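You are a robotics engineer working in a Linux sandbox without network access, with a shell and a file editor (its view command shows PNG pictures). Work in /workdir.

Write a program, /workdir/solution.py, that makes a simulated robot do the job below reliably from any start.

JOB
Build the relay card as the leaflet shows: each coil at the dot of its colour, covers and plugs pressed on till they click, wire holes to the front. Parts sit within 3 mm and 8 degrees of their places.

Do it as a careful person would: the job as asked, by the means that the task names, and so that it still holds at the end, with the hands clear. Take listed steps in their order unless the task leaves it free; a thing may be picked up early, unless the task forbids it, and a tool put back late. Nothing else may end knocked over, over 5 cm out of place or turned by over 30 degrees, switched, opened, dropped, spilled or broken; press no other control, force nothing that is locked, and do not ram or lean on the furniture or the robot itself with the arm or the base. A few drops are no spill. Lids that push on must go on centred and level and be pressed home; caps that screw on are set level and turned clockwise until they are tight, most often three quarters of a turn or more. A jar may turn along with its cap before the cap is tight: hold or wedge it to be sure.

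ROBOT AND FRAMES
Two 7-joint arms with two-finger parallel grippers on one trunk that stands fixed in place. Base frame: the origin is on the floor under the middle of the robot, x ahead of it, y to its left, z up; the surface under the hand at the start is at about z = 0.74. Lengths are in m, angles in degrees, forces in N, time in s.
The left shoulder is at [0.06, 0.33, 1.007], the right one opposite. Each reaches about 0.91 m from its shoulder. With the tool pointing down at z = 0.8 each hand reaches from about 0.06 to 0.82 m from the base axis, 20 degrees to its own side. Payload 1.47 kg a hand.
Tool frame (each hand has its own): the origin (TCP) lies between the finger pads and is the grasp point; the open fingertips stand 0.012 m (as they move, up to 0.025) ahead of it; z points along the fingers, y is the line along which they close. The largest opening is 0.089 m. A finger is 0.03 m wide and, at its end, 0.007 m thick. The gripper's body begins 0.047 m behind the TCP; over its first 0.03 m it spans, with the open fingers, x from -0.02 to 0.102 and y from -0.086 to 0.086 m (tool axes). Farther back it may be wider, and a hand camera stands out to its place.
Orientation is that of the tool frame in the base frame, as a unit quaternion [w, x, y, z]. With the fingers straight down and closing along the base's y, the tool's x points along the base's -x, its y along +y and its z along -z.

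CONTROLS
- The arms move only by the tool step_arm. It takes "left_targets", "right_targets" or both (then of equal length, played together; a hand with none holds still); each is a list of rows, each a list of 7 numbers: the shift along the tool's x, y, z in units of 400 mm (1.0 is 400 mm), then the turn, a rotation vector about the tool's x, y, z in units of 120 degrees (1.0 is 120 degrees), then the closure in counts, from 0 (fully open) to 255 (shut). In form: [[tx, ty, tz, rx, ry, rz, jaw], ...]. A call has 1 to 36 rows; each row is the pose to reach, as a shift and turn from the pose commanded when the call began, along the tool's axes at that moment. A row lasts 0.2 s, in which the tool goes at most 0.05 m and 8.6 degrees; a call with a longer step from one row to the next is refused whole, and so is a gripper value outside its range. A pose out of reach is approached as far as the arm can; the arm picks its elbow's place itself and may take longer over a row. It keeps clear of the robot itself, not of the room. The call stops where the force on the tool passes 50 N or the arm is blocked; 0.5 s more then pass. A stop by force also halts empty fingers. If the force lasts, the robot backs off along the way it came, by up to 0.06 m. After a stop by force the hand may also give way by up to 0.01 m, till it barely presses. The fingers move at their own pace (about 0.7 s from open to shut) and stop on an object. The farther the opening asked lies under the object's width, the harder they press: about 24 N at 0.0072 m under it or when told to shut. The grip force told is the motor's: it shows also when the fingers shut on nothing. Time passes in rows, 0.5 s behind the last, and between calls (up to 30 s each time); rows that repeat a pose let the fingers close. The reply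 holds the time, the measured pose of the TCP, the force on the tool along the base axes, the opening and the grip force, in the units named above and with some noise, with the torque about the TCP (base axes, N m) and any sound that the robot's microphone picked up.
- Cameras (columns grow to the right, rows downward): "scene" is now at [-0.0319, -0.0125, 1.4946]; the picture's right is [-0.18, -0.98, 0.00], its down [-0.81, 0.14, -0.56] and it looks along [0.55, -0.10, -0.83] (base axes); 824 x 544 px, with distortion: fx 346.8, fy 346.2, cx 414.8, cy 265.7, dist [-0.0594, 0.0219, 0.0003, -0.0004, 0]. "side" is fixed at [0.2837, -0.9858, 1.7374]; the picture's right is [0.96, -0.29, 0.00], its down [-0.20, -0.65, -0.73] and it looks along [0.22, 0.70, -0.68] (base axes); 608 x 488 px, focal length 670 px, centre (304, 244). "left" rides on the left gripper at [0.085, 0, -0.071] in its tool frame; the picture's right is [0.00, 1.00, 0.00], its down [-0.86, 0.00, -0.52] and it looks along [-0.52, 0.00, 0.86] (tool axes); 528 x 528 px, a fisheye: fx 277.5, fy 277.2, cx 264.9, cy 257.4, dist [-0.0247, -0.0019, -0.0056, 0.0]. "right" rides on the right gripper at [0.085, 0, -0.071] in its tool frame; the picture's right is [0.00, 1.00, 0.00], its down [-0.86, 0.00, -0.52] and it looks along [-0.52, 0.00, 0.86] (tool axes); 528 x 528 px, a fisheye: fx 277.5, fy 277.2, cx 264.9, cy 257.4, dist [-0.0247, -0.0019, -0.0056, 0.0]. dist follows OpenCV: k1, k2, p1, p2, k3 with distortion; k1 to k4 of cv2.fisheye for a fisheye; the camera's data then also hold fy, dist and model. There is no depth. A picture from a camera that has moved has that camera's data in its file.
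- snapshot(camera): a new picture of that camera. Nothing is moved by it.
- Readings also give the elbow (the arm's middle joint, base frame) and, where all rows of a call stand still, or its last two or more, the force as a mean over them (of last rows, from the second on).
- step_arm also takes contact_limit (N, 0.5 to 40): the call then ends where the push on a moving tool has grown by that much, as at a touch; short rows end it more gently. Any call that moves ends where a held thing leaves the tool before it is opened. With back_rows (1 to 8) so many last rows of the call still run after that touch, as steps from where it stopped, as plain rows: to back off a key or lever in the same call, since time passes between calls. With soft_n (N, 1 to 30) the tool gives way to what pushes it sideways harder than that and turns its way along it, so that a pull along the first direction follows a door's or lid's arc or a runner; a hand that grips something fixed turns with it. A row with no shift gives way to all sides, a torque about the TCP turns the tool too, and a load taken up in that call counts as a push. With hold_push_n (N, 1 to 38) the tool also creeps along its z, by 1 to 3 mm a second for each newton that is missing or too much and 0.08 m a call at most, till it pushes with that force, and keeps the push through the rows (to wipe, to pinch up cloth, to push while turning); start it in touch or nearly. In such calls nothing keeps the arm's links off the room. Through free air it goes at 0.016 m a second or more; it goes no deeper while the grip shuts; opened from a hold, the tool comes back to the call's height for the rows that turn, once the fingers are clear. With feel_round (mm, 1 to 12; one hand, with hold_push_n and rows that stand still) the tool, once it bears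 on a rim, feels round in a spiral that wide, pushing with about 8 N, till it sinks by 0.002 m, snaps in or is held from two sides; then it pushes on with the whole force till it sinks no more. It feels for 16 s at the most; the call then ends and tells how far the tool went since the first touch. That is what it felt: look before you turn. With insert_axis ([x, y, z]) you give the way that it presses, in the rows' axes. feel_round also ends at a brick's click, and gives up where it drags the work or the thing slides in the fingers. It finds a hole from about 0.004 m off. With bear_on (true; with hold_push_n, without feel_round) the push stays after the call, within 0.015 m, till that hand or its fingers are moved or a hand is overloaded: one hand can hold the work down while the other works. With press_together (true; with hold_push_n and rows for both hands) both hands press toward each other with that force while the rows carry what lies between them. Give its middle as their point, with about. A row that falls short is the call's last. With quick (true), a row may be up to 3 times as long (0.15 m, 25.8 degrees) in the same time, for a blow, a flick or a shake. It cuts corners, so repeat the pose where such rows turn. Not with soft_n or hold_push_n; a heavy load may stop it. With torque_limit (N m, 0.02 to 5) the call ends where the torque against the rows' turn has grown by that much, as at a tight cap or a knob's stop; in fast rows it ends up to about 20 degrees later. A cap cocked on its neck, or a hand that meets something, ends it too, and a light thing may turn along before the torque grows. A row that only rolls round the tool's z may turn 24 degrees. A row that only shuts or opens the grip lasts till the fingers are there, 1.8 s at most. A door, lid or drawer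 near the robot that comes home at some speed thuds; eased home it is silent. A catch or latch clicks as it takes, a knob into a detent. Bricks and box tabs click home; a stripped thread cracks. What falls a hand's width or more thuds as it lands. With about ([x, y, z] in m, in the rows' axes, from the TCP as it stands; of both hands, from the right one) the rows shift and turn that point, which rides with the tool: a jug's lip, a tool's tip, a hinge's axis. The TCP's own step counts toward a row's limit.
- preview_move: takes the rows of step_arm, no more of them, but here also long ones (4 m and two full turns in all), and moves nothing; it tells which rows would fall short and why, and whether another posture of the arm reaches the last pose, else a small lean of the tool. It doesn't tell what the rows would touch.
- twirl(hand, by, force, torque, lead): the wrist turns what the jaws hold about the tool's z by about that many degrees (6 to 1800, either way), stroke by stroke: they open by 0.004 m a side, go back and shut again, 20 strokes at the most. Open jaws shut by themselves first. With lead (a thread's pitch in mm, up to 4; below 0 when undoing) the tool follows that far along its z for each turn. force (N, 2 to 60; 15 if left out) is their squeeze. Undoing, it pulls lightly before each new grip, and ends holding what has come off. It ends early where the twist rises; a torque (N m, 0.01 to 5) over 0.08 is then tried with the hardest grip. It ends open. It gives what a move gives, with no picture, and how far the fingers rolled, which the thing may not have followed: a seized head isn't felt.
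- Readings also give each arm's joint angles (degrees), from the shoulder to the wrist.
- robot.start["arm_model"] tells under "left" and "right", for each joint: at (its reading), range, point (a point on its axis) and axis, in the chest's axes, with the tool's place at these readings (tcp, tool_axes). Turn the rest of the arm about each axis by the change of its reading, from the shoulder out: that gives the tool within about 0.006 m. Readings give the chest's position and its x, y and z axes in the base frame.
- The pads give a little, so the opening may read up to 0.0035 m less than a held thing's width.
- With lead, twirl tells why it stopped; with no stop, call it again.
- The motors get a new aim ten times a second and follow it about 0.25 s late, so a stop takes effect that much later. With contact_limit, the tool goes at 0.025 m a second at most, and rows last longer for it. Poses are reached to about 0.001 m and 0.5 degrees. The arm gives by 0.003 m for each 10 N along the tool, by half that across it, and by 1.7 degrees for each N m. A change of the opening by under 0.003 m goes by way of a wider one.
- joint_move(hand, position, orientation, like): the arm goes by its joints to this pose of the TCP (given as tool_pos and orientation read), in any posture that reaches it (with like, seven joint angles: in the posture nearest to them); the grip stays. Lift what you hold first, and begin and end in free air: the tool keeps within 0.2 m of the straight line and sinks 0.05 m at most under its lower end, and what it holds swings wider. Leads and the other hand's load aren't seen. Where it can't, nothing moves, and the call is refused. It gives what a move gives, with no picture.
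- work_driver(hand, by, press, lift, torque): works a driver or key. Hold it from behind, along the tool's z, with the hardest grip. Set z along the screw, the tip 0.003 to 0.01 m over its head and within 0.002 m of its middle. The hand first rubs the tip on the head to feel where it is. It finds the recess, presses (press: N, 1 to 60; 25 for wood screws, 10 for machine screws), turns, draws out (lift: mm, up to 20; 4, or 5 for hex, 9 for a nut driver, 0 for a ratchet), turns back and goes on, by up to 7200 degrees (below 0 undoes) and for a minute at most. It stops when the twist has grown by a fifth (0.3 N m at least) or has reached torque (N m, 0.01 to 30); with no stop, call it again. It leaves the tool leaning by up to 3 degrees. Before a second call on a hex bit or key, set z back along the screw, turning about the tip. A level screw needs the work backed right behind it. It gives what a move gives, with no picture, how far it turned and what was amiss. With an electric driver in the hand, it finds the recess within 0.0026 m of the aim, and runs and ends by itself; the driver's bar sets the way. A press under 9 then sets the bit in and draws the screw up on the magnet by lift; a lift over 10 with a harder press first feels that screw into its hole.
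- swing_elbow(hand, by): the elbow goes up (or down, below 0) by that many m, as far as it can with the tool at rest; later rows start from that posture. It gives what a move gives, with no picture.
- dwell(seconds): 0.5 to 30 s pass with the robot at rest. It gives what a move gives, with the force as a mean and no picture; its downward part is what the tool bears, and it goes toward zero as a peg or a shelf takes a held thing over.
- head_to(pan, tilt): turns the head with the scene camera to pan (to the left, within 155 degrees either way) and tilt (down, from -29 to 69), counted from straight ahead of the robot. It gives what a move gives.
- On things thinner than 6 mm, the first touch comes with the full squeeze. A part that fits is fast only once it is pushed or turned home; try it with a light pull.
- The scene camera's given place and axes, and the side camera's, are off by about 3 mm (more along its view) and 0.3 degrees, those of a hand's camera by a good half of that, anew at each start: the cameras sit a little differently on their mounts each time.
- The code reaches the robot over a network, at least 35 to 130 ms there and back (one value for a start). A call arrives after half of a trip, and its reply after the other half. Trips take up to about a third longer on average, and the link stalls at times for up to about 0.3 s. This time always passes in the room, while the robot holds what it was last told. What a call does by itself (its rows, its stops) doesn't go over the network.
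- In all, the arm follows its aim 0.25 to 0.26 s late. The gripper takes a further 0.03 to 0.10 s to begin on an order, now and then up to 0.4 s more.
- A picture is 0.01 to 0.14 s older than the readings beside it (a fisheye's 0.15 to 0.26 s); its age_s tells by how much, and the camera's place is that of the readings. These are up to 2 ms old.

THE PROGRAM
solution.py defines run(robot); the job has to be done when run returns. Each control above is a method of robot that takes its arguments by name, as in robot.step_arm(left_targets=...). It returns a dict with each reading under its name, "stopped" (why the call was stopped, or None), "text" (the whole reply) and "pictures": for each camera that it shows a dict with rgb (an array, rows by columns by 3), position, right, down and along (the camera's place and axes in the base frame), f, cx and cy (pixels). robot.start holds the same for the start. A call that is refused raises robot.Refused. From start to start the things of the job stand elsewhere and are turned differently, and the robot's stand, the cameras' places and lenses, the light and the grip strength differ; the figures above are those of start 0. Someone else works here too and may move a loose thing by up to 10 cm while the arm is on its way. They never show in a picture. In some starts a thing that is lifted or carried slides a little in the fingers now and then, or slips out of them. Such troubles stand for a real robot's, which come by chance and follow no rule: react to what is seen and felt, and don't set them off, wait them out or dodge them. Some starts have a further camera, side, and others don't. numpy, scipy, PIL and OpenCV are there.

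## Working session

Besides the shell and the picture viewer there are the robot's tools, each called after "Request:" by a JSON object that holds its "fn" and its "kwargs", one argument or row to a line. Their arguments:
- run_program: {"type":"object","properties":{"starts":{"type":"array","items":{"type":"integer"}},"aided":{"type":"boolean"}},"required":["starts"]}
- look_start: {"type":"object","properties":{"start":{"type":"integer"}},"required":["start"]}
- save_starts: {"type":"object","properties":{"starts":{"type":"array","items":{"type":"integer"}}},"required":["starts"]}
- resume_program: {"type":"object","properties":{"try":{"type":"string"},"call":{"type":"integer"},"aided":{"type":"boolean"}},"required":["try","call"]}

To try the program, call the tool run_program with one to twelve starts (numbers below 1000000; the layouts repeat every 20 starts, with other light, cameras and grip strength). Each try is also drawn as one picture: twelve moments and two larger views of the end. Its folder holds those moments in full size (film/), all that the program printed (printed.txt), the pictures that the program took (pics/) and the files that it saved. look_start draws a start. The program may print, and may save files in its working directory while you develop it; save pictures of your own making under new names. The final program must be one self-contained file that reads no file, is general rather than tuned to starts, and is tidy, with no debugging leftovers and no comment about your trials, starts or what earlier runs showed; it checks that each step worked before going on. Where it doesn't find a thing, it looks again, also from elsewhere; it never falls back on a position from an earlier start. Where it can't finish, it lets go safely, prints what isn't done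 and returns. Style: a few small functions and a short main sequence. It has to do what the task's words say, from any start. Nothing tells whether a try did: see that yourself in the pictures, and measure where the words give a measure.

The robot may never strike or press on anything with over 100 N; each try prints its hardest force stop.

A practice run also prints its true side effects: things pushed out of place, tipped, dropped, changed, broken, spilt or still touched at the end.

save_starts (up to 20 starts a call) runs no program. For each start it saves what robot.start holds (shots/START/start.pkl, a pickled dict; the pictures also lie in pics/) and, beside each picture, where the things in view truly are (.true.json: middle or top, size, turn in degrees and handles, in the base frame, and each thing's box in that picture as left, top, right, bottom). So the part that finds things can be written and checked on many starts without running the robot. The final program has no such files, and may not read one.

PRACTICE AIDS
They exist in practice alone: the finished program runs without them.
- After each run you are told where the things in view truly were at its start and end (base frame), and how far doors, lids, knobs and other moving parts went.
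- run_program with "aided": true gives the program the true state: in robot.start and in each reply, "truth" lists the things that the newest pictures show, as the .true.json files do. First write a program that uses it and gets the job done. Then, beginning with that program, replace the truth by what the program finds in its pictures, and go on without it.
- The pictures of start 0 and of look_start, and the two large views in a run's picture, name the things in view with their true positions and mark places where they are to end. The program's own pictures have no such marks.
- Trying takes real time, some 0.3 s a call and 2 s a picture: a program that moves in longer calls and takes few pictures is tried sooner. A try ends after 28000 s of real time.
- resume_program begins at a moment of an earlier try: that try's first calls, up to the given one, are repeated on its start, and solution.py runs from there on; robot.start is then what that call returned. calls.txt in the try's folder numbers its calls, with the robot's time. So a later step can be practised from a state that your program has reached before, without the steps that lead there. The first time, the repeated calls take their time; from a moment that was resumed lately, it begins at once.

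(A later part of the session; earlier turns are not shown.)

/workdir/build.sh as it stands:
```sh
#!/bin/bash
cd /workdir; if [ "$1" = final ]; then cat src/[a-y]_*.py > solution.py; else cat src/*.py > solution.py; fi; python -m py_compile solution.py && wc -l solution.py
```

```bash
cd /workdir && cat src/e_grasp.py src/f_job.py src/z_debug.py
```

```text
# ---------------------------------------------------------------- choosing a grip

Grasp = namedtuple("Grasp", "cost tool width opening like")
Move = namedtuple("Move", "part arm grasp goal final")


def grasps_along(kind, attitudes, asides):
    """Ways to hold a part between the pads, with a cost for a poorer hold or less play.

    The tool's pose is in the part's frame; like is the index of the first grasp with the same attitude.
    """
    options = []
    for frame in pose(kind.middle) @ attitudes.reshape(-1, 4, 4):
        (x, y, z), like = apply(inv(frame), kind.points).T, len(options)
        for aside, shallow in itertools.product(sorted(asides, key=abs), (0, 0.15, 0.35, 0.65, 1)):
            depth = kind.depth - shallow * kind.grip[2]
            outside = np.maximum(abs(x - aside) - 15, z - depth)
            held, near = y[outside < -1.3 - 2 * shallow ** 2], y[outside < 1.3]
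            width = len(held) and np.ptp(held)
            if width and width > max(np.ptp(near) - 0.5, norm(kind.grip * frame[:3, 1]) - 1.2):
                tool = frame @ pose((aside, held.min() + width / 2, depth - tip_reach(width)))
                cost = 0.4 * abs(aside) + 60 * shallow ** 2 + (180 - lean_of(frame)) / 30 + skew_of(tool) / 3
                options += [Grasp(cost + 6 - play / 2, tool, width, round(width + play), like) for play in (12, 6)]
    return options


def skew_of(tool):
    """The angle between the line along which the fingers close and the part's nearest axis."""
    return np.degrees(np.arccos(min(abs(tool[:3, 1]).max(), 1)))


@functools.lru_cache
def square_grasps(kind):
    """Grasps with the pads flat on two sides of the part."""
    pitches = pose(turn=[(0, pitch, 0) for pitch in range(15, 361, 15)])
    return grasps_along(kind, YAWS[[0, 12, 6, 18], None] @ pitches, range(-10, 11, 5))


def pinches(part, card):
    """Grasps from above, however the part lies, to get it out of a tight place."""
    attitudes = pose(turn=turn_of(inv(part.pose) @ card)) @ pose(turn=[(0, 0, 0), (0, -30, 0)])[:, None] @ YAWS @ DOWN
    return grasps_along(part.kind, attitudes, np.linspace(-12, 12, 17))


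def hover(tool):
    """The pose from which the hand goes in, and to which it backs off."""
    return raised(tool @ pose((0, 0, -25)), 22)


def crowding(solids, tool, grasp):
    """A cost for how near the hand comes to the solids on its last way in and as it shuts."""
    solids, room = solids[gaps(solids, tool[:3, 3]) < 230], np.inf
    way = [tool, tool @ pose((0, 0, -12)), tool @ pose((0, 0, -25)), hover(tool), raised(tool, 15)]
    for T, opening in [(tool, round(grasp.width))] + [(T, grasp.opening) for T in way]:
        room = np.minimum(room, gaps(solids, apply(T, hand_points(opening))))
        if room.min() < 0.8:
            return np.inf
    return np.maximum(3.5 - room, 0).sum() * 2


def stands(bench, part, attitudes=None):
    """Poses of a part on free places of the mat, facing all ways: upright, or in the given attitudes."""
    attitudes = pose(turn=part.kind.set_down) if attitudes is None else attitudes
    resting = [raised(T, -apply(T, part.kind.edges)[:, 2].min()) for T in attitudes @ pose(-part.kind.middle)]
    solids = bench.solids(without=part)
    disc = np.vstack([at_height(circle(r), 3) for r in np.linspace(1, part.kind.grip.max() / 2 + 20, 8)])
    free = [spot for spot in lattice(range(-155, 80, 20), range(-270, 280, 20), [MAT_Z]).reshape(-1, 3)
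            if gaps(solids, apply(bench.card, spot + disc)).min() > 1]
    best = [spot for y in (10, -90, 110) for spot in sorted(free, key=lambda spot: norm(spot - (-130, y, 0)))[:1]]
    return [bench.card @ pose(spot) @ yaw @ T for spot in best for T in resting for yaw in YAWS[::3]]


def plan_grasp(bench, arm, part, start, goals, options, most_lean=62):
    """The best grasp that lifts a part from a pose and sets it at one of the goals, with that goal; or None."""
    solids = bench.solids(without=part)
    poses = np.array([*goals, start])[:, None]
    tools = poses @ [grasp.tool for grasp in options]
    leans = 180 - lean_of(tools)
    costs = [grasp.cost for grasp in options] + (leans[-1] / 18) ** 2 + ((leans / 15) ** 2 + lean_of(poses) / 3)[:-1]
    costs[(leans[-1] > 66) | (leans[:-1] > most_lean)] = np.inf

    @functools.cache
    def reached(at, i):
        return bench.can_reach(arm, tools[at, i]) and bench.can_reach(arm, raised(hover(tools[at, i]), 55))

    @functools.cache
    def trouble(at, i):
        return crowding(solids, tools[at, i], options[i]) if reached(at, options[i].like) else np.inf

    @functools.cache
    def leads_on(goal):
        return lean_of(goals[goal]) < 45 or options is not square_grasps(part.kind) or any(
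            plan_grasp(bench, other, part, goals[goal], stands(bench, part), options) for other in bench.arms)

    best, plan = np.inf, None
    for goal, i in zip(*np.unravel_index(np.argsort(costs.round(2), None, kind="stable"), costs.shape)):
        cost = costs[goal, i]
        if cost >= best:
            break
        if cost + trouble(-1, i) < best and cost + trouble(-1, i) + trouble(goal, i) < best and leads_on(goal):
            best, plan = cost + trouble(-1, i) + trouble(goal, i) - 0.5, (options[i], goals[goal])
    return plan


def plan_move(bench, parts, seat):
    """The most direct move of one of the parts toward a seat, or None."""
    seats = [seat.pose, seat.pose @ pose(turn=(0, 0, 180))][:1 + seat.kind.two_way]
    neighbours = [other for other in bench.loose if 0 < norm(other.middle - parts[0].middle) < 65]

    def seat_it(part):
        return seats, square_grasps(part.kind), 20

    def stand_it_up(part):
        return stands(bench, part), square_grasps(part.kind)

    def lay_it_down(part):
        return stands(bench, part, FACES_DOWN[1:5]), square_grasps(part.kind)

    def fish_it_out(part):
        return stands(bench, part, pose(turn=[turn_of(part.pose)])), pinches(part, bench.card)

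    for way, part in [*itertools.product((seat_it, stand_it_up, lay_it_down), parts),
                      *itertools.product([stand_it_up], neighbours), (fish_it_out, parts[0])]:
        choices = way(part)
        for arm in sorted(bench.arms, key=lambda arm: -arm.side * bench.place(part)[1]):
            plan = all(choices) and plan_grasp(bench, arm, part, part.pose, *choices)
            if plan:
                return Move(part, arm, *plan, way is seat_it)
    return None


# ---------------------------------------------------------------- the job

PATIENCE = 8  # setbacks in a row after which the job is given up


def holds(arm, grasp):
    """Whether the fingers are shut on the part; one gripped askew may have turned to a narrower side."""
    return arm.asked_opening == 0 and max(grasp.width - 4 - skew_of(grasp.tool), 2) < arm.opening < grasp.width + 2


def lift(arm, kind, height):
    if arm.move(raised(arm.aim, height), contact_limit=12)["stopped"]:
        raise Setback(f"the {kind.name} is stuck")


def pick(bench, part, grasp, views):
    """Grips and lifts a part that the views show; returns its pose in the tool's frame."""
    arm, kind = bench.arm, part.kind

    def look_again():
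        in_sight = gaps(bench.solids(), np.linspace(part.middle, apply(arm.tool, CAMERA))[4:]).min() > 2
        if in_sight:
            views.append(arm.look(bench.card))
        T = settle(kind, part.pose, views).pose
        if in_sight and not shows(views[-1:], kind, T, -0.1):
            raise Setback(f"the {kind.name} is no longer where it was")
        return T

    bench.travel(hover(part.pose @ grasp.tool), grasp.opening)
    tool = look_again() @ grasp.tool
    for target, rest in ((tool @ pose((0, 0, -25)), 0), (tool, 2)):
        arm.move(target, rest=rest, contact_limit=TOUCH)
        if norm((arm.tool - target)[:3, 3]) > 3:
            raise Setback(f"something is in the way to the {kind.name}")
    T = look_again()
    arm.move(arm.aim, 0, rest=1)
    if not holds(arm, grasp):
        raise Setback(f"the fingers didn't close on the {kind.name}")
    held = aligned(kind, inv(arm.tool) @ T, np.array([0, 1, 0]))[0]
    lift(arm, kind, 20)
    return pose((0, -(held @ grasp.tool)[1, 3], 0)) @ held


def insert(bench, kind, held, seat):
    """Sets the held part into its seat by feel: it is then "home", or has "missed", or was "blocked" high up."""
    arm, tool = bench.arm, seat @ inv(held)

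    def home(reply):
        return "heard: snap" in reply["text"] if kind.clicks else (arm.tool - tool)[2, 3] < 0.6 * kind.entry

    bench.travel(raised(tool, kind.entry + 18), load=apply(held, kind.points))
    for spiral in (3, 6):
        if home(arm.sink(tool[2, 3] - 4)):
            return "home"
        if (arm.tool - tool)[2, 3] > kind.entry + 8:
            return "blocked"
        if home(arm.move(arm.aim, rest=8, hold_push_n=18 if kind.clicks else 6, feel_round=spiral,
                         insert_axis=(-arm.aim[2, :3]).tolist())):
            return "home"
    return "missed"


def set_down(bench, kind, grasp, stand):
    tool = stand @ grasp.tool
    bench.travel(raised(tool, 15), load=apply(inv(grasp.tool), kind.points))
    bench.arm.sink(tool[2, 3] - 8)
    bench.loose.append(Part(kind, stand))


def put_aside(bench, part, grasp, blocked):
    """Takes a part that didn't go in to the mat. A cover that was blocked has its open side up."""
    lift(bench.arm, part.kind, part.kind.entry + 5)
    free = (T for T in stands(bench, part, pose(turn=part.kind.set_down[:1]))
            if bench.can_reach(bench.arm, T @ grasp.tool) and crowding(bench.solids(), T @ grasp.tool, grasp) < 9)
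    set_down(bench, part.kind, grasp, next(free, part.pose))
    if blocked and part.kind is COVER:
        bench.loose[-1].pose = bench.loose[-1].pose @ TURNED_OVER


def make(bench, move, views):
    """Makes a planned move and lets go; tells whether the part is then in its seat."""
    part, arm, grasp, goal, final = move
    bench.use(arm)
    bench.loose.remove(part)
    try:
        held = pick(bench, part, grasp, views)
        if not final:
            set_down(bench, part.kind, grasp, goal)
            return False
        outcome = insert(bench, part.kind, held, goal)
        if outcome != "home":
            put_aside(bench, part, grasp, outcome == "blocked")
        return outcome == "home"
    except Setback:
        arm.move(arm.aim)
        if holds(arm, grasp):
            arm.sink(CARD_HEIGHT)
        raise
    finally:
        arm.move(arm.aim, grasp.opening)
        arm.move(arm.aim @ pose((0, 0, -25)))
        arm.move(raised(arm.aim, 22), rest=2)


def fill(bench, seat):
    """Brings a loose part into a seat, by way of the mat if need be. Parts astray on the card come first."""
    for _ in range(7):
        parts = sorted((p for p in bench.loose if p.kind is seat.kind), key=lambda part: -part.score)
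        if not parts:
            raise Setback(f"no {seat.kind.name} is in sight")
        parts = [part for part in parts if (abs(bench.place(part)[:2]) < (65, 140)).all()] or parts
        rough = plan_move(bench, parts, seat)
        bench.use(rough.arm if rough else bench.arm)
        part, views = bench.measure(rough.part if rough and rough.part in parts else parts[0])
        move = plan_move(bench, [part], seat)
        if not move:
            raise Setback(f"there is no room to grip the {seat.kind.name}")
        if make(bench, move, views):
            bench.seated.append(seat)
            bench.inspect()
            break
    if seat not in bench.seated:
        raise Setback(f"the {seat.kind.name} isn't in its seat")


def prepare(bench):
    """Finds the card, reads its dots and finds the parts."""
    bench.find_card()
    bench.seats = seats_of([view for arm in bench.arms for view in bench.measure_card(arm)], bench.card)
    for arm in bench.arms_in_turn():
        bench.survey(arm)


def build(bench):
    """Fills the seats in turn, till all are filled or setbacks keep on without any gain."""
    most, patience, upset = 0, PATIENCE, False
    while patience and (not bench.seats or bench.empty_seats()):
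        try:
            if not bench.seats:
                prepare(bench)
            elif upset:
                bench.take_stock()
            upset = False
            fill(bench, bench.empty_seats()[0])
        except (Setback, bench.robot.Refused) as setback:
            print(f"Setback: {setback}.")
            bench.setbacks, patience, upset = bench.setbacks + 1, patience - 1, True
        if len(bench.seated) > most:
            most, patience = len(bench.seated), PATIENCE


def run(robot):
    bench = Bench(robot)
    build(bench)
    try:
        bench.park()
    except (Setback, robot.Refused) as setback:
        print(f"The hand isn't parked: {setback}.")
    missing = [f"{seat.kind.name} {RELAYS.index(round(bench.place(seat)[1])) + 1}" for seat in bench.empty_seats()]
    if bench.seats and not missing:
        print("The card is built.")
    else:
        print("Not done (relays counted from the left):", ", ".join(missing) or "the whole card")


# ================= debug only
import pickle, time, traceback, builtins, warnings
warnings.simplefilter("ignore")
np.set_printoptions(suppress=True, precision=2, linewidth=220)
_D = dict(n=0, meta={}, bench=None, clock=0, events=[])
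def _log(*a):
    with open('log.txt', 'a') as f: builtins.print(*a, file=f)
def print(*a):
    _log('PRINT', *a); builtins.print(_D['n'], *a)
def _rel(T):
    b = _D['bench']; T = inv(b.card) @ T if b is not None and b.card is not None else T
    return T
def _p(T, tool=False):
    R = T @ DOWN if tool else T
    e = Rotation.from_matrix(R[:3, :3]).as_euler('ZYX', degrees=True)
    return '(%.1f %.1f %.1f|%.1f %.1f %.1f)' % (*T[:3, 3], *e)
def _s(x, rel=True):
    if isinstance(x, Part): return '%s%s%.2f' % (x.kind.name, _p(_rel(x.pose) if x.pose[2, 3] > 300 else DOWN @ x.pose), x.score)
    if isinstance(x, Grasp): return 'G[%.1f %s w%.1f o%d]' % (x.cost, _p(x.tool, True), x.width, x.opening)
    if isinstance(x, np.ndarray) and x.shape == (4, 4) and x[2, 3] < 300: return _p(DOWN @ x)
    if isinstance(x, (Kind, Arm)): return x.name
    if isinstance(x, View): return 'v%d' % getattr(x, 'n', -1)
    if isinstance(x, (Bench, dict)): return ''
    if isinstance(x, np.ndarray) and x.shape == (4, 4): return _p(_rel(x), x[2, 2] < -0.3)
    if isinstance(x, (list, tuple)): return '[%d]' % len(x) if len(x) > 3 and isinstance(x[0], np.ndarray) else '[' + ' '.join(map(_s, x)) + ']'
    if isinstance(x, float): return '%.2f' % x
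    return str(x)
class _Robot:
    def __init__(s, r): s.r = r; s.start = r.start; s.Refused = r.Refused
    def __getattr__(s, name):
        def call(**k):
            try: o = getattr(s.r, name)(**k)
            except s.Refused as e:
                _D['n'] += 1; _log(_D['n'], name, 'REFUSED', e); raise
            _D['n'] += 1; h = k.get('hand') or ('left' if 'left_targets' in k else 'right' if 'right_targets' in k else None)
            if name == 'snapshot':
                _D['truth'] = o.get('truth'); _log(' ', _D['n'], 'snap', k['camera']); return o
            if h is None: _log(' ', _D['n'], name, k); return o
            w, x, y, z = o[h + '_orientation']; T = pose(np.array(o[h + '_tool_pos']) * 1000, Rotation.from_quat([x, y, z, w]).as_rotvec(degrees=True))
            extra = [l for l in o['text'].split('\n') if l and not l.startswith(('left_', 'right_', 'clock', 'chest', 'head', 'left joints', 'right joints'))]
            opts = {a[:4]: b for a, b in k.items() if a in ('contact_limit', 'hold_push_n', 'feel_round', 'soft_n')}
            if name == 'joint_move': opts = 'J%s d%.0f' % (np.round(o[h + '_joint angles']).astype(int).tolist(), abs(np.subtract(k['like'], o[h + '_joint angles'])).max())
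            _log(' ', _D['n'], '%.0fs' % o['clock'], h[0], name[0], _p(_rel(T), True), 'F', np.round(o.get(h + '_mean force', o[h + '_contact_force']), 1), 'w%.1f' % (1000 * o[h + '_gripper_width']), 'g%.0f' % o[h + '_gripper_force'], opts or '', 'STOP ' + str(o['stopped']) if o['stopped'] else '', *[e for e in extra if not o['stopped'] or str(o['stopped']) not in e])
            return o
        return call
def _wrap(f):
    def g(*a, **k):
        t = time.process_time(); n = _D['n']
        if f.__name__ in ('fill',): _log('==', n, f.__name__, *map(_s, a))
        r = f(*a, **k); _log('>', f.__name__, '->', _s(r), 'cpu%.1f' % (time.process_time() - t))
        if f.__name__ == 'pick': _D['events'].append((f.__name__, _D['n'], a[1].kind.name, r, [a[1].pose]))
        return r
    return g
for _n in 'fill plan_move pick calibrate insert set_down'.split():
    if _n in globals(): globals()[_n] = _wrap(globals()[_n])
def _upd(s, views, area, wanted=None, f=Bench.update):
    old = list(s.loose); t = time.process_time(); f(s, views, area, wanted); new = [p for p in s.loose if p not in old]
    _D['events'].append(('update', [v.n for v in views], area, [(p.kind.name, p.pose, p.score) for p in new], None))
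    _log('> update', _s(views), _s(new), 'n', len(s.loose) + len(s.seated), 'cpu%.1f' % (time.process_time() - t))
Bench.update = _upd
def shows(views, kind, T, margin, f=shows):
    shifts = np.vstack([(0, 0, 0)] + [at_height(circle(radius, corners=12), 0) for radius in (4.5, 7, 11)])
    a = agreement(kind, pose(shifts) @ T, views, 1); r = f(views, kind, T, margin)
    _log('> shows', _s(views), kind.name, _s(T), '%.2f %.2f' % (a[0], a[0] - a[1:].max()), r); return r
def _sink(s, h, f=Arm.sink):
    if _D.get('truth'): s.look(_D['bench'].card)
    r = f(s, h); _log('> sink over %.1f' % (s.tool[2, 3] - h - 4)); return r
Arm.sink = _sink
_init, _look, _run = Bench.__init__, Arm.look, run
def _init2(s, r): _D['bench'] = s; _init(s, r)
def _look2(s, card):
    v = _look(s, card); v.n = _D['n']
    _D['meta'][v.n] = dict(h=s.name, tool=s.tool, opening=s.opening, card=card, correction=s.correction, truth=_D['truth'], pic={k: x for k, x in v.picture.items() if k != 'rgb'},
                           seated=[(p.kind.name, p.pose) for p in _D['bench'].seated], loose=[(p.kind.name, p.pose) for p in _D['bench'].loose])
    return v
Bench.__init__, Arm.look = _init2, _look2
def run(robot):
    t = time.time()
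    try: _run(_Robot(robot))
    except Exception: print(traceback.format_exc()[-900:])
    pickle.dump(dict(meta=_D['meta'], events=_D['events'], tall=_D['bench'].tall), open('meta.pkl', 'wb'))
    _log('real', time.time() - t, 'cpu', time.process_time())
```

```bash
cd /workdir && cat t_false.py stress.py lg.sh sm.sh
```

```text
"""all candidate fits in surveys, with truth"""
import os; os.environ['OMP_NUM_THREADS']=os.environ['OPENBLAS_NUM_THREADS']='1'
import lib; from lib import *
import sys
cv2.setNumThreads(1); lib.FOUND=0.48
for run in sys.argv[1:]:
    E=[e for e in meta(run)['events'] if e[0]=='update' and len(e[1])>2][2:8]
    for e in E:
        V=[view(run,n) for n in e[1]]; card=V[0].card; seated=[Part(KIND[k],T) for k,T in V[-1].m['seated']]
        spots=[(k,s) for k in KINDS for s in find_spots(k,V,card,e[2])]; t0=time.time()
        new=find_parts(V,card,spots,seated,None); truth=list({(t['name'],tuple(t['centre'])):t for v in V for t in v.m['truth']}.values()); hit=[]; ok=[]
        for p in new:
            r=compare(p,truth)
            if not r: print(run,e[1][0],'FALSE',p.kind.name,eul(inv(card)@p.pose),round(p.score,2)); continue
            hit.append(r[0]); ok.append('%s%.2f'%(p.kind.name[:2],p.score))
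            if norm(r[1])>3.5 or abs(r[3])>7 or (r[0]['tilt']<40 and abs(r[2])>8): print(run,e[1][0],'OFF',p.kind.name,eul(inv(card)@p.pose),round(p.score,2),r[1].round(1),round(r[2]),'tilt',r[0]['tilt'],'yaw',r[0]['yaw'])
        for t in truth:
            c2=np.array(t['centre'])*1000; q=apply(inv(card),c2)
            if t not in hit and all(lo+12<u<hi-12 for u,(lo,hi) in zip(q,e[2])) and all(norm(c2-p.middle)>10 or not t['name'].endswith(p.kind.name) for p in seated+new): print(run,e[1][0],'MISS',t['name'],q.round(),t['tilt'])
        print(run,e[1][0],len(spots),'spots %.0fs'%(time.time()-t0),*ok,flush=True)

# ================= stress only: lets parts fall on the way, to practise the recovery
_S = dict(rng=None, n=0)
def insert(bench, kind, held, seat, f=insert):
    if _S['rng'] is None:
        r = _S['rng'] = np.random.default_rng(int(abs(bench.robot.start['left_tool_pos'][0]) * 1e4)); _S['when'] = {r.integers(0, 4), r.integers(4, 6), r.integers(6, 8), r.integers(8, 12), r.integers(12, 16)}
    r, arm = _S['rng'], bench.arm
    if len(bench.seated) in _S['when']:
        _S['when'].remove(len(bench.seated))
        for _ in range(30):
            a = r.uniform(0.2, 1.0); p = (1 - a) * (arm.tool @ held)[:3, 3] + a * seat[:3, 3]
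            T = pose(turn=(0, 0, r.uniform(0, 360))) @ pose(turn=(0, r.choice([0, 20, 40, 55]), 0)) @ DOWN @ held
            T[:3, 3] = 0; T[:3, 3] = p[0], p[1], CARD_HEIGHT + 58 - apply(T, kind.edges)[:, 2].min()
            if bench.can_reach(arm, T @ inv(held)):
                bench.travel(T @ inv(held), load=apply(held, kind.points)); arm.move(arm.aim, 60)
                raise Setback('STRESS drop ' + kind.name)
    return f(bench, kind, held, seat)
#!/bin/bash
sed -E -e 's/STOP stopped in row [0-9]+ \([a-z]+ hand\): the force on the tool changed.*as the tool got/TOUCH/; s/STOP stopped in row [0-9]+ \([a-z]+ hand\)/STOP/; s/; the commanded pose is now the measured one//; s/F \[ *-?0\.[0-9]? +-?0\.[0-9]? +-?0\.[0-9]? *\]//; s/-0\.0([ |)])/0\1/g; s/ 0\.0([ |)])/ 0\1/g; s/ +/ /g' runs/$1/log.txt
#!/bin/bash
for r in "$@"; do echo -n "$r"; ./lg.sh $r | grep -E "^> sink|'feel'|^== |heard: snap|set_down|^PRINT Set" | sed -E 's/^== ([0-9]+) fill (.)[a-z]* ?(c?)[a-z]*\(.*/ |\2\3@\1/; s/> sink over//; s/.*feel.: ([0-9]).*touch: \[([^]]*)\](.*)/ F\1[\2]\3/; s/0\.00([0-9])([0-9])/\1.\2/g; s/.*TOUCH heard: snap/ */; s/ heard: snap/*/; s/> set_down.*/ DOWN/; s/PRINT Setback: (.{0,60}).*/ !!\1/; s/, /,/g' | tr -d '\n'; echo; tail -1 runs/$r/log.txt | cut -c1-60; done
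```

```bash
cd /workdir && sleep 540; cat o1.txt; pgrep -af t_false
```

```text
009_start32 139 37 spots 31s ar1.02 pu1.00 ar1.00 pu0.93 ar0.83 wh0.79 ar0.78
009_start32 159 35 spots 29s co1.21 co1.05 co1.03 co1.01 pl0.92 pl0.92 pl0.88 pl0.85
009_start32 295 32 spots 34s ar1.03 ar0.91 ar0.87 ar0.84
009_start32 315 FALSE plug [ -37.6  -91.4   19.2   -0.2   -0.  -180. ] 0.56
009_start32 315 39 spots 36s co1.12 co1.11 co1.07 co1.05 pl0.97 pl0.96 pl0.90 pl0.89
009_start32 394 33 spots 25s ar0.89 ar0.78 ar0.59
<sys>:0: UserWarning: Gimbal lock detected. Setting third angle to zero since it is not possible to uniquely determine all angles.
009_start32 414 FALSE plug [ -54.1  -91.5    4.7 -177.6  -90.     0. ] 0.48
009_start32 414 41 spots 40s co1.20 co1.13 co1.12 co1.01 pl0.94 pl0.92 pl0.89 pl0.88
009_start36 155 39 spots 32s ar1.08 ar1.07 ar1.05 wh1.02 ar0.98 pu0.96
009_start36 277 27 spots 19s ar1.10 ar1.05 ar1.01
009_start36 355 30 spots 15s ar0.95
009_start36 375 FALSE plug [ -42.5  -86.9   24.2 -179.2    3.8 -171.1] 0.51
009_start36 375 49 spots 40s co1.16 co1.15 co1.15 co1.05 ar1.02 pl0.94 pl0.94 pl0.93 pl0.93
009_start36 537 49 spots 42s co1.09 co1.04 pl0.95 pl0.94 co1.07 pl0.90 pl0.87
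009_start36 580 44 spots 33s co1.06 pl0.99 co0.95 pl0.95 pl0.93 co1.02 pl0.91
009_start39 182 48 spots 35s ar0.99 ar0.98 wh0.92 ar0.88
009_start39 285 45 spots 37s ar0.94 ar0.93 ar0.78
009_start39 305 40 spots 32s co1.25 co1.18 co1.12 co1.11 pl0.94 pl0.94 pl0.91 pl0.89 ar0.66
009_start39 389 44 spots 21s ar0.90
009_start39 437 44 spots 22s
009_start39 457 49 spots 36s co1.26 co1.20 ar1.09 co1.09 co1.08 pl1.00 pl0.92 pl0.91 pl0.90
009_start24 119 40 spots 32s pu1.05 ar1.04 ar1.02 wh0.95 ar0.92 ar0.89 pu0.86
009_start24 278 29 spots 32s ar1.03 ar0.95 ar0.94
009_start24 350 36 spots 25s ar0.97 ar0.91
009_start24 470 49 spots 48s co1.27 co1.11 co1.09 co1.06 pl0.91 pl0.91 pl0.87 pl0.86
```

```bash
cd /workdir && pkill -f t_false; sleep 1; ./build.sh && rm -rf src_v4 && cp -r src src_v4 && python -m pyflakes solution.py 2>/dev/null | head; free -m; df -h /workdir | tail -1
```

```text
1285 solution.py
               total        used        free      shared  buff/cache   available
Mem:            3984         346        3584          13         284        3638
Swap:              0           0           0
/dev/vda        252G  3.1G   79G   4% /
```

Request:
{"fn": "run_program", "kwargs": {
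  "starts": [61,63,64,65,69,72]
}}

```text
start 61: the program ran to its end; ended at 950 s after 551 calls; force stops 0; side effects: none; picture: runs/011_start61/film.png
truly, at the start (base frame, m): white coil middle [0.595, 0.23, 0.758], turned -90.0 degrees; relay armature middle [0.563, 0.368, 0.746], turned 104.0 degrees; purple coil middle [0.595, 0.285, 0.758], turned -90.0 degrees; relay armature middle [0.406, 0.046, 0.755], turned -8.0 degrees; purple coil middle [0.54, 0.23, 0.758], turned -90.0 degrees; relay armature middle [0.627, 0.179, 0.755], turned 33.0 degrees; white coil middle [0.54, 0.285, 0.758], turned -90.0 degrees; relay armature middle [0.341, 0.261, 0.746], turned 100.0 degrees; clear relay cover middle [0.59, -0.16, 0.77], turned -90.0 degrees; green terminal plug middle [0.41, -0.03, 0.761], turned -90.0 degrees; clear relay cover middle [0.59, -0.23, 0.77], turned -90.0 degrees; green terminal plug middle [0.41, -0.08, 0.761], turned -90.0 degrees; clear relay cover middle [0.51, -0.16, 0.77], turned -90.0 degrees; green terminal plug middle [0.391, -0.112, 0.761], turned -172.0 degrees; clear relay cover middle [0.51, -0.23, 0.77], turned -90.0 degrees; green terminal plug middle [0.395, -0.149, 0.756], turned -169.0 degrees
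truly, at the end (base frame, m): white coil middle [0.554, 0.12, 0.769], turned 90.0 degrees; relay armature middle [0.56, -0.06, 0.787], turned -90.0 degrees; purple coil middle [0.554, 0.06, 0.769], turned -90.0 degrees; relay armature middle [0.561, 0.12, 0.787], turned -91.0 degrees; purple coil middle [0.554, 0.0, 0.769], turned 90.0 degrees; relay armature middle [0.56, 0.0, 0.787], turned -91.0 degrees; white coil middle [0.554, -0.06, 0.769], turned -90.0 degrees; relay armature middle [0.56, 0.06, 0.787], turned -90.0 degrees; clear relay cover middle [0.559, -0.06, 0.777], turned 90.0 degrees; green terminal plug middle [0.5, 0.0, 0.765], turned -91.0 degrees; clear relay cover middle [0.559, 0.06, 0.777], turned -90.0 degrees; green terminal plug middle [0.5, 0.06, 0.765], turned -90.0 degrees; clear relay cover middle [0.559, 0.0, 0.777], turned 90.0 degrees; green terminal plug middle [0.5, 0.12, 0.765], turned -91.0 degrees; clear relay cover middle [0.559, 0.12, 0.777], turned 90.0 degrees; green terminal plug middle [0.5, -0.06, 0.765], turned -91.0 degrees
551 The card is built.

start 63: the program ran to its end; ended at 997 s after 551 calls; force stops 0; side effects: none; picture: runs/011_start63/film.png
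truly, at the start (base frame, m): white coil middle [0.545, 0.23, 0.758], turned -90.0 degrees; relay armature middle [0.319, 0.064, 0.755], turned -35.0 degrees; purple coil middle [0.545, 0.285, 0.758], turned -90.0 degrees; relay armature middle [0.608, 0.318, 0.746], turned -31.0 degrees; purple coil middle [0.49, 0.23, 0.758], turned -90.0 degrees; relay armature middle [0.318, -0.056, 0.755], turned -160.0 degrees; white coil middle [0.49, 0.285, 0.758], turned -90.0 degrees; relay armature middle [0.318, 0.343, 0.751], turned -71.0 degrees; clear relay cover middle [0.54, -0.16, 0.77], turned -90.0 degrees; green terminal plug middle [0.36, -0.03, 0.761], turned -90.0 degrees; clear relay cover middle [0.54, -0.23, 0.77], turned -90.0 degrees; green terminal plug middle [0.36, -0.08, 0.761], turned -90.0 degrees; clear relay cover middle [0.46, -0.16, 0.77], turned -90.0 degrees; green terminal plug middle [0.36, -0.13, 0.761], turned -90.0 degrees; clear relay cover middle [0.46, -0.23, 0.77], turned -90.0 degrees; green terminal plug middle [0.36, -0.18, 0.761], turned -90.0 degrees
truly, at the end (base frame, m): white coil middle [0.504, -0.06, 0.769], turned -89.0 degrees; relay armature middle [0.51, 0.12, 0.787], turned -90.0 degrees; purple coil middle [0.504, 0.06, 0.769], turned 90.0 degrees; relay armature middle [0.51, 0.0, 0.787], turned -90.0 degrees; purple coil middle [0.504, 0.0, 0.769], turned -90.0 degrees; relay armature middle [0.51, 0.06, 0.787], turned -90.0 degrees; white coil middle [0.504, 0.12, 0.769], turned -90.0 degrees; relay armature middle [0.51, -0.06, 0.787], turned -89.0 degrees; clear relay cover middle [0.509, 0.06, 0.777], turned 90.0 degrees; green terminal plug middle [0.449, 0.12, 0.765], turned -90.0 degrees; clear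 relay cover middle [0.509, 0.0, 0.777], turned -90.0 degrees; green terminal plug middle [0.45, 0.059, 0.765], turned -90.0 degrees; clear relay cover middle [0.509, 0.12, 0.777], turned 90.0 degrees; green terminal plug middle [0.45, 0.0, 0.765], turned -90.0 degrees; clear relay cover middle [0.509, -0.06, 0.777], turned 90.0 degrees; green terminal plug middle [0.45, -0.06, 0.765], turned -91.0 degrees
215 Setback: stopped (left hand): the held thing left the tool; the commanded pose is now the measured one.
551 The card is built.

start 64: the program ran to its end; ended at 1205 s after 660 calls; force stops 0; side effects: none; picture: runs/011_start64/film.png
truly, at the start (base frame, m): white coil middle [0.495, 0.18, 0.758], turned -90.0 degrees; relay armature middle [0.282, -0.022, 0.755], turned 35.0 degrees; purple coil middle [0.495, 0.235, 0.758], turned -90.0 degrees; relay armature middle [0.324, 0.151, 0.755], turned 56.0 degrees; purple coil middle [0.419, 0.174, 0.758], turned 40.0 degrees; relay armature middle [0.357, 0.244, 0.759], turned -155.0 degrees; white coil middle [0.44, 0.235, 0.758], turned -90.0 degrees; relay armature middle [0.245, 0.28, 0.751], turned 79.0 degrees; clear relay cover middle [0.49, -0.21, 0.77], turned -90.0 degrees; green terminal plug middle [0.31, -0.08, 0.761], turned -90.0 degrees; clear relay cover middle [0.49, -0.28, 0.77], turned -90.0 degrees; green terminal plug middle [0.31, -0.13, 0.761], turned -90.0 degrees; clear relay cover middle [0.41, -0.21, 0.77], turned -90.0 degrees; green terminal plug middle [0.31, -0.18, 0.761], turned -90.0 degrees; clear relay cover middle [0.41, -0.28, 0.77], turned -90.0 degrees; green terminal plug middle [0.292, -0.246, 0.761], turned 49.0 degrees
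truly, at the end (base frame, m): white coil middle [0.453, 0.07, 0.769], turned -90.0 degrees; relay armature middle [0.46, 0.01, 0.787], turned -90.0 degrees; purple coil middle [0.454, 0.01, 0.769], turned -90.0 degrees; relay armature middle [0.46, 0.07, 0.787], turned -89.0 degrees; purple coil middle [0.454, -0.05, 0.769], turned -90.0 degrees; relay armature middle [0.46, -0.05, 0.787], turned -90.0 degrees; white coil middle [0.454, -0.11, 0.769], turned -90.0 degrees; relay armature middle [0.46, -0.11, 0.787], turned -90.0 degrees; clear relay cover middle [0.459, -0.05, 0.777], turned 90.0 degrees; green terminal plug middle [0.4, 0.07, 0.765], turned -90.0 degrees; clear relay cover middle [0.459, -0.11, 0.777], turned 90.0 degrees; green terminal plug middle [0.4, 0.01, 0.765], turned -89.0 degrees; clear relay cover middle [0.459, 0.07, 0.777], turned -90.0 degrees; green terminal plug middle [0.399, -0.05, 0.765], turned -89.0 degrees; clear relay cover middle [0.459, 0.01, 0.777], turned -90.0 degrees; green terminal plug middle [0.4, -0.11, 0.765], turned -91.0 degrees
413 Setback: the cover is no longer where it was.
555 Setback: stopped (right hand): the held thing left the tool; the commanded pose is now the measured one.
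660 The card is built.

start 65: the program ran to its end; ended at 1811 s after 977 calls; force stops 0; side effects: none; picture: runs/011_start65/film.png
truly, at the start (base frame, m): white coil middle [0.545, 0.18, 0.758], turned -90.0 degrees; relay armature middle [0.379, 0.295, 0.746], turned 106.0 degrees; purple coil middle [0.545, 0.235, 0.758], turned -90.0 degrees; relay armature middle [0.335, 0.104, 0.755], turned -41.0 degrees; purple coil middle [0.49, 0.18, 0.758], turned -90.0 degrees; relay armature middle [0.3, -0.101, 0.752], turned -43.0 degrees; white coil middle [0.49, 0.235, 0.758], turned -90.0 degrees; relay armature middle [0.333, 0.225, 0.755], turned 118.0 degrees; clear relay cover middle [0.54, -0.21, 0.77], turned -90.0 degrees; green terminal plug middle [0.36, -0.08, 0.761], turned -90.0 degrees; clear relay cover middle [0.54, -0.28, 0.77], turned -90.0 degrees; green terminal plug middle [0.367, -0.148, 0.761], turned -90.0 degrees; clear relay cover middle [0.443, -0.193, 0.77], turned -56.0 degrees; green terminal plug middle [0.36, -0.18, 0.761], turned -90.0 degrees; clear relay cover middle [0.46, -0.28, 0.77], turned -90.0 degrees; green terminal plug middle [0.36, -0.23, 0.761], turned -90.0 degrees
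truly, at the end (base frame, m): white coil middle [0.504, -0.11, 0.769], turned -90.0 degrees; relay armature middle [0.51, 0.07, 0.787], turned -91.0 degrees; purple coil middle [0.504, 0.01, 0.769], turned 90.0 degrees; relay armature middle [0.51, 0.01, 0.787], turned -89.0 degrees; purple coil middle [0.504, -0.05, 0.769], turned 90.0 degrees; relay armature middle [0.51, -0.05, 0.787], turned -89.0 degrees; white coil middle [0.504, 0.07, 0.769], turned 90.0 degrees; relay armature middle [0.51, -0.11, 0.787], turned -90.0 degrees; clear relay cover middle [0.509, -0.05, 0.777], turned 90.0 degrees; green terminal plug middle [0.45, 0.071, 0.765], turned -90.0 degrees; clear relay cover middle [0.509, -0.11, 0.777], turned 90.0 degrees; green terminal plug middle [0.45, -0.11, 0.765], turned -89.0 degrees; clear relay cover middle [0.509, 0.01, 0.777], turned 90.0 degrees; green terminal plug middle [0.45, 0.01, 0.765], turned -90.0 degrees; clear relay cover middle [0.509, 0.07, 0.777], turned 90.0 degrees; green terminal plug middle [0.449, -0.05, 0.765], turned -90.0 degrees
193 Setback: stopped (left hand): the held thing left the tool; the commanded pose is now the measured one.
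261 Setback: stopped in row 1 (left hand): the held thing left the tool; the commanded pose is now the measured one.
524 Setback: the plug is no longer where it was.
638 Setback: stopped (right hand): the held thing left the tool; the commanded pose is now the measured one.
722 Setback: stopped (left hand): the held thing left the tool; the commanded pose is now the measured one.
977 The card is built.

start 69: the program ran to its end; ended at 1335 s after 726 calls; force stops 0; side effects: none; picture: runs/011_start69/film.png
truly, at the start (base frame, m): white coil middle [0.545, 0.18, 0.758], turned -90.0 degrees; relay armature middle [0.293, -0.027, 0.751], turned 36.0 degrees; purple coil middle [0.545, 0.235, 0.758], turned -90.0 degrees; relay armature middle [0.432, 0.173, 0.755], turned 145.0 degrees; purple coil middle [0.49, 0.18, 0.758], turned -90.0 degrees; relay armature middle [0.367, 0.318, 0.746], turned -115.0 degrees; white coil middle [0.47, 0.236, 0.758], turned 152.0 degrees; relay armature middle [0.358, 0.241, 0.761], turned -56.0 degrees; clear relay cover middle [0.54, -0.21, 0.77], turned -90.0 degrees; green terminal plug middle [0.36, -0.08, 0.761], turned -90.0 degrees; clear relay cover middle [0.54, -0.29, 0.77], turned -21.0 degrees; green terminal plug middle [0.36, -0.13, 0.761], turned -90.0 degrees; clear relay cover middle [0.46, -0.21, 0.77], turned -90.0 degrees; green terminal plug middle [0.36, -0.18, 0.761], turned -90.0 degrees; clear relay cover middle [0.46, -0.28, 0.77], turned -90.0 degrees; green terminal plug middle [0.332, -0.224, 0.756], turned -73.0 degrees
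truly, at the end (base frame, m): white coil middle [0.504, -0.11, 0.769], turned 90.0 degrees; relay armature middle [0.51, -0.05, 0.787], turned -91.0 degrees; purple coil middle [0.504, 0.01, 0.769], turned 90.0 degrees; relay armature middle [0.511, 0.07, 0.787], turned -90.0 degrees; purple coil middle [0.504, -0.05, 0.769], turned 90.0 degrees; relay armature middle [0.51, 0.011, 0.787], turned -91.0 degrees; white coil middle [0.504, 0.07, 0.769], turned -90.0 degrees; relay armature middle [0.511, -0.11, 0.787], turned -91.0 degrees; clear relay cover middle [0.509, -0.11, 0.777], turned -90.0 degrees; green terminal plug middle [0.45, 0.07, 0.765], turned -90.0 degrees; clear relay cover middle [0.509, 0.01, 0.777], turned -90.0 degrees; green terminal plug middle [0.45, 0.01, 0.765], turned -90.0 degrees; clear relay cover middle [0.509, 0.07, 0.777], turned -90.0 degrees; green terminal plug middle [0.45, -0.05, 0.765], turned -90.0 degrees; clear relay cover middle [0.509, -0.05, 0.777], turned 89.0 degrees; green terminal plug middle [0.45, -0.11, 0.765], turned -90.0 degrees
214 Setback: stopped (left hand): the held thing left the tool; the commanded pose is now the measured one.
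317 Setback: stopped (left hand): the held thing left the tool; the commanded pose is now the measured one.
372 Setback: the armature is no longer where it was.
726 The card is built.

start 72: the program ran to its end; ended at 929 s after 556 calls; force stops 0; side effects: none; picture: runs/011_start72/film.png
truly, at the start (base frame, m): white coil middle [0.495, 0.08, 0.758], turned -90.0 degrees; relay armature middle [0.226, 0.094, 0.746], turned 90.0 degrees; purple coil middle [0.495, 0.135, 0.758], turned -90.0 degrees; relay armature middle [0.357, 0.191, 0.751], turned 85.0 degrees; purple coil middle [0.424, 0.067, 0.758], turned -152.0 degrees; relay armature middle [0.554, 0.185, 0.75], turned -7.0 degrees; white coil middle [0.44, 0.135, 0.758], turned -90.0 degrees; relay armature middle [0.229, -0.057, 0.746], turned 68.0 degrees; clear relay cover middle [0.49, -0.31, 0.77], turned -90.0 degrees; green terminal plug middle [0.31, -0.18, 0.761], turned -90.0 degrees; clear relay cover middle [0.49, -0.38, 0.77], turned -90.0 degrees; green terminal plug middle [0.31, -0.23, 0.761], turned -90.0 degrees; clear relay cover middle [0.426, -0.3, 0.77], turned -62.0 degrees; green terminal plug middle [0.31, -0.28, 0.761], turned -90.0 degrees; clear relay cover middle [0.41, -0.38, 0.77], turned -90.0 degrees; green terminal plug middle [0.31, -0.33, 0.761], turned -90.0 degrees
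truly, at the end (base frame, m): white coil middle [0.455, -0.03, 0.769], turned 90.0 degrees; relay armature middle [0.461, -0.15, 0.787], turned -90.0 degrees; purple coil middle [0.454, -0.15, 0.769], turned 90.0 degrees; relay armature middle [0.461, -0.09, 0.787], turned -90.0 degrees; purple coil middle [0.455, -0.09, 0.769], turned 90.0 degrees; relay armature middle [0.46, -0.21, 0.787], turned -90.0 degrees; white coil middle [0.455, -0.21, 0.769], turned 90.0 degrees; relay armature middle [0.461, -0.029, 0.787], turned -90.0 degrees; clear relay cover middle [0.459, -0.21, 0.777], turned 90.0 degrees; green terminal plug middle [0.4, -0.03, 0.765], turned -90.0 degrees; clear relay cover middle [0.459, -0.03, 0.777], turned -90.0 degrees; green terminal plug middle [0.4, -0.089, 0.765], turned -90.0 degrees; clear relay cover middle [0.459, -0.09, 0.777], turned -90.0 degrees; green terminal plug middle [0.4, -0.15, 0.765], turned -89.0 degrees; clear relay cover middle [0.459, -0.15, 0.777], turned -90.0 degrees; green terminal plug middle [0.4, -0.21, 0.765], turned -90.0 degrees
410 Setback: the cover is no longer where it was.
556 The card is built.
```

```bash
cd /workdir && ./sm.sh 011_start61 011_start63 011_start64 011_start65 011_start69 011_start72; grep -h -i "force" runs/011_start*/printed.txt | head
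```

```text
011_start61 |wc@82 -0.7 |pc@104 19.6 F3[-2.6,0.001,-0.0205] |pc@133 -1.2 |wc@155 17.9 F3[-0.9,0.3,-0.0187] |a@190 7.1 F3[-2.8,2.5,-7.9] |a@214 -0.5 |a@248 0.7 |a@277 -0.7 |c@299 * -0.1 |c@323 * -0.1 |c@351 * -0.3 |c@373 * -0.1 |p@395 6.5 F3[-0.6,-0.001,-5.5]* |p@418 4.6 F3[-0.9,-0.001,-5.8]* |p@441 4.8 F3[0.1,-1.6,-5.8]* |p@464 3.9 DOWN 4.4 DOWN 3.7 F3[-0.3,1.1,-0.006]*
real 1584.5427587032318 cpu 280.904222675
011_start63 |wc@82 0.0 |pc@110 3.2 |pc@132 -0.1 |wc@160 -0.2 |a@194 !!stopped (left hand): the held thing left the tool. |a@246 0.1 |a@269 -0.3 |a@306 7.5 F3[-0.2,-1.4,-7.6] |a@338 0.0 |c@367 * -0.1 |c@391 * -0.9 |c@413 * -0.4 |c@435 * -0.0 |p@457 4.8 F3[-2.1,-1.5,-5.8]* |p@480 4.9 F3[-0.7,-1.7,-5.8]* |p@503 5.4 F3[-1.5,-0.2,-5.8]* |p@526 4.9 F3[-0.4,-1.6,-0.006]*
real 1595.9852800369263 cpu 261.592193779
011_start64 |wc@82 -0.5 |pc@104 1.5 |pc@132 19.8 F3[-2.4,0.1,-0.0202] |wc@155 1.9 |a@189 0.4 |a@218 0.1 |a@243 5.1 F3[-2.1,0.8,-0.2] |a@281 3.8 DOWN 0.0 |c@337 * 0.1 |c@367 * -0.4 |c@395 !!the cover is no longer where it was. |c@444 * 0.1 |c@466 * 0.3 |p@488 5.4 F3[-0.5,-1.2,-3.7] * -0.5 |p@512 5.2 F3[-0.5,-1.9,-5.8]* |p@535 !!stopped (right hand): the held thing left the tool. |p@580 5.9 F3[-1.8,-1.6,-0.006]* |p@603 3.1 DOWN 5.8 F3[-4.1,0.2,-7.5]*
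real 1939.0081853866577 cpu 345.177244758
011_start65 |wc@82 -0.1 |pc@104 -0.3 |pc@126 20.2 F3[0.4,0.002,-0.0205] |wc@149 18.5 F3[-0.7,0.6,-0.0183] |a@172 !!stopped (left hand): the held thing left the tool. |a@242 !!stopped in row 1 (left hand): the held thing left the tool. |a@298 8.1 F3[1.4,1.3,0.0] |a@321 0.2 |a@344 0.1 |a@381 0.2 |c@406 * 0.0 |c@436 * -0.4 |c@464 * -0.3 |c@486 * -0.3 |p@508 !!the plug is no longer where it was. |p@593 4.4 F3[-0.5,1.1,-5.2]* |p@618 !!stopped (right hand): the held thing left the tool. |p@663 6.8 F3[1.8,-5.7,0.0] 6.9 F6[-0.7,0.003,0.1] 3.7 DOWN !!stopped (left hand): the held thing left the tool. |p@747 3.7 DOWN 5.3 F3[0.4,0.001,-6.3]* |p@804 4.5 DOWN 5.1 DOWN 5.2 F3[-2.3,1.4,-0.006]* |p@887 4.1 DOWN 4.3 DOWN 6.6 F3[-2.3,1.1,-7.6]*
real 2765.2127158641815 cpu 519.377005522
011_start69 |wc@82 20.0 F3[-0.6,0.0,-0.2] |pc@105 -0.9 |pc@127 -0.3 |wc@149 0.4 |a@171 -0.1 |a@194 !!stopped (left hand): the held thing left the tool. |a@295 !!stopped (left hand): the held thing left the tool. |a@354 !!the armature is no longer where it was. |a@379 -0.1 |a@402 7.6 F3[0.9,-0.9,-7.6] |a@434 7.5 F3[-0.9,0.5,-0.1] |c@466 * -0.3 |c@496 * -0.0 |c@524 * 0.9 |c@546 * 0.7 |p@568 5.5 F3[0.0,-3.5,-5.7]* |p@591 5.4 F3[-1.1,-1.5,-3.1] * -0.1 |p@615 5.7 F3[-0.6,-1.5,-0.006]* |p@638 3.2 DOWN 4.8 DOWN 6.4 F3[-0.3,-0.8,-5.5]*
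real 2154.1541652679443 cpu 421.526358375
011_start72 |wc@82 0.5 |pc@104 0.6 |pc@126 19.3 F3[-1.4,0.9,-0.0186] |wc@149 20.7 F3[-2.4,1.5,-0.0205] |a@172 0.1 |a@206 0.7 |a@241 7.8 F3[-0.3,0.1,-5.5] |a@276 4.9 DOWN 1.3 |c@328 * -1.0 |c@364 * 0.3 |c@392 !!the cover is no longer where it was. |c@417 * -0.2 |c@439 3.7 F3[-3.1,-0.3,-3.6]* |p@462 5.1 F3[-0.4,-1.8,-5.7]* |p@485 4.7 F3[-2.7,0.5,-4.7]* |p@508 5.4 F3[-0.3,-1.2,-5.9]* |p@531 4.9 F3[-0.2,-0.8,-5.9]*
real 1614.2138783931732 cpu 254.483524786
```

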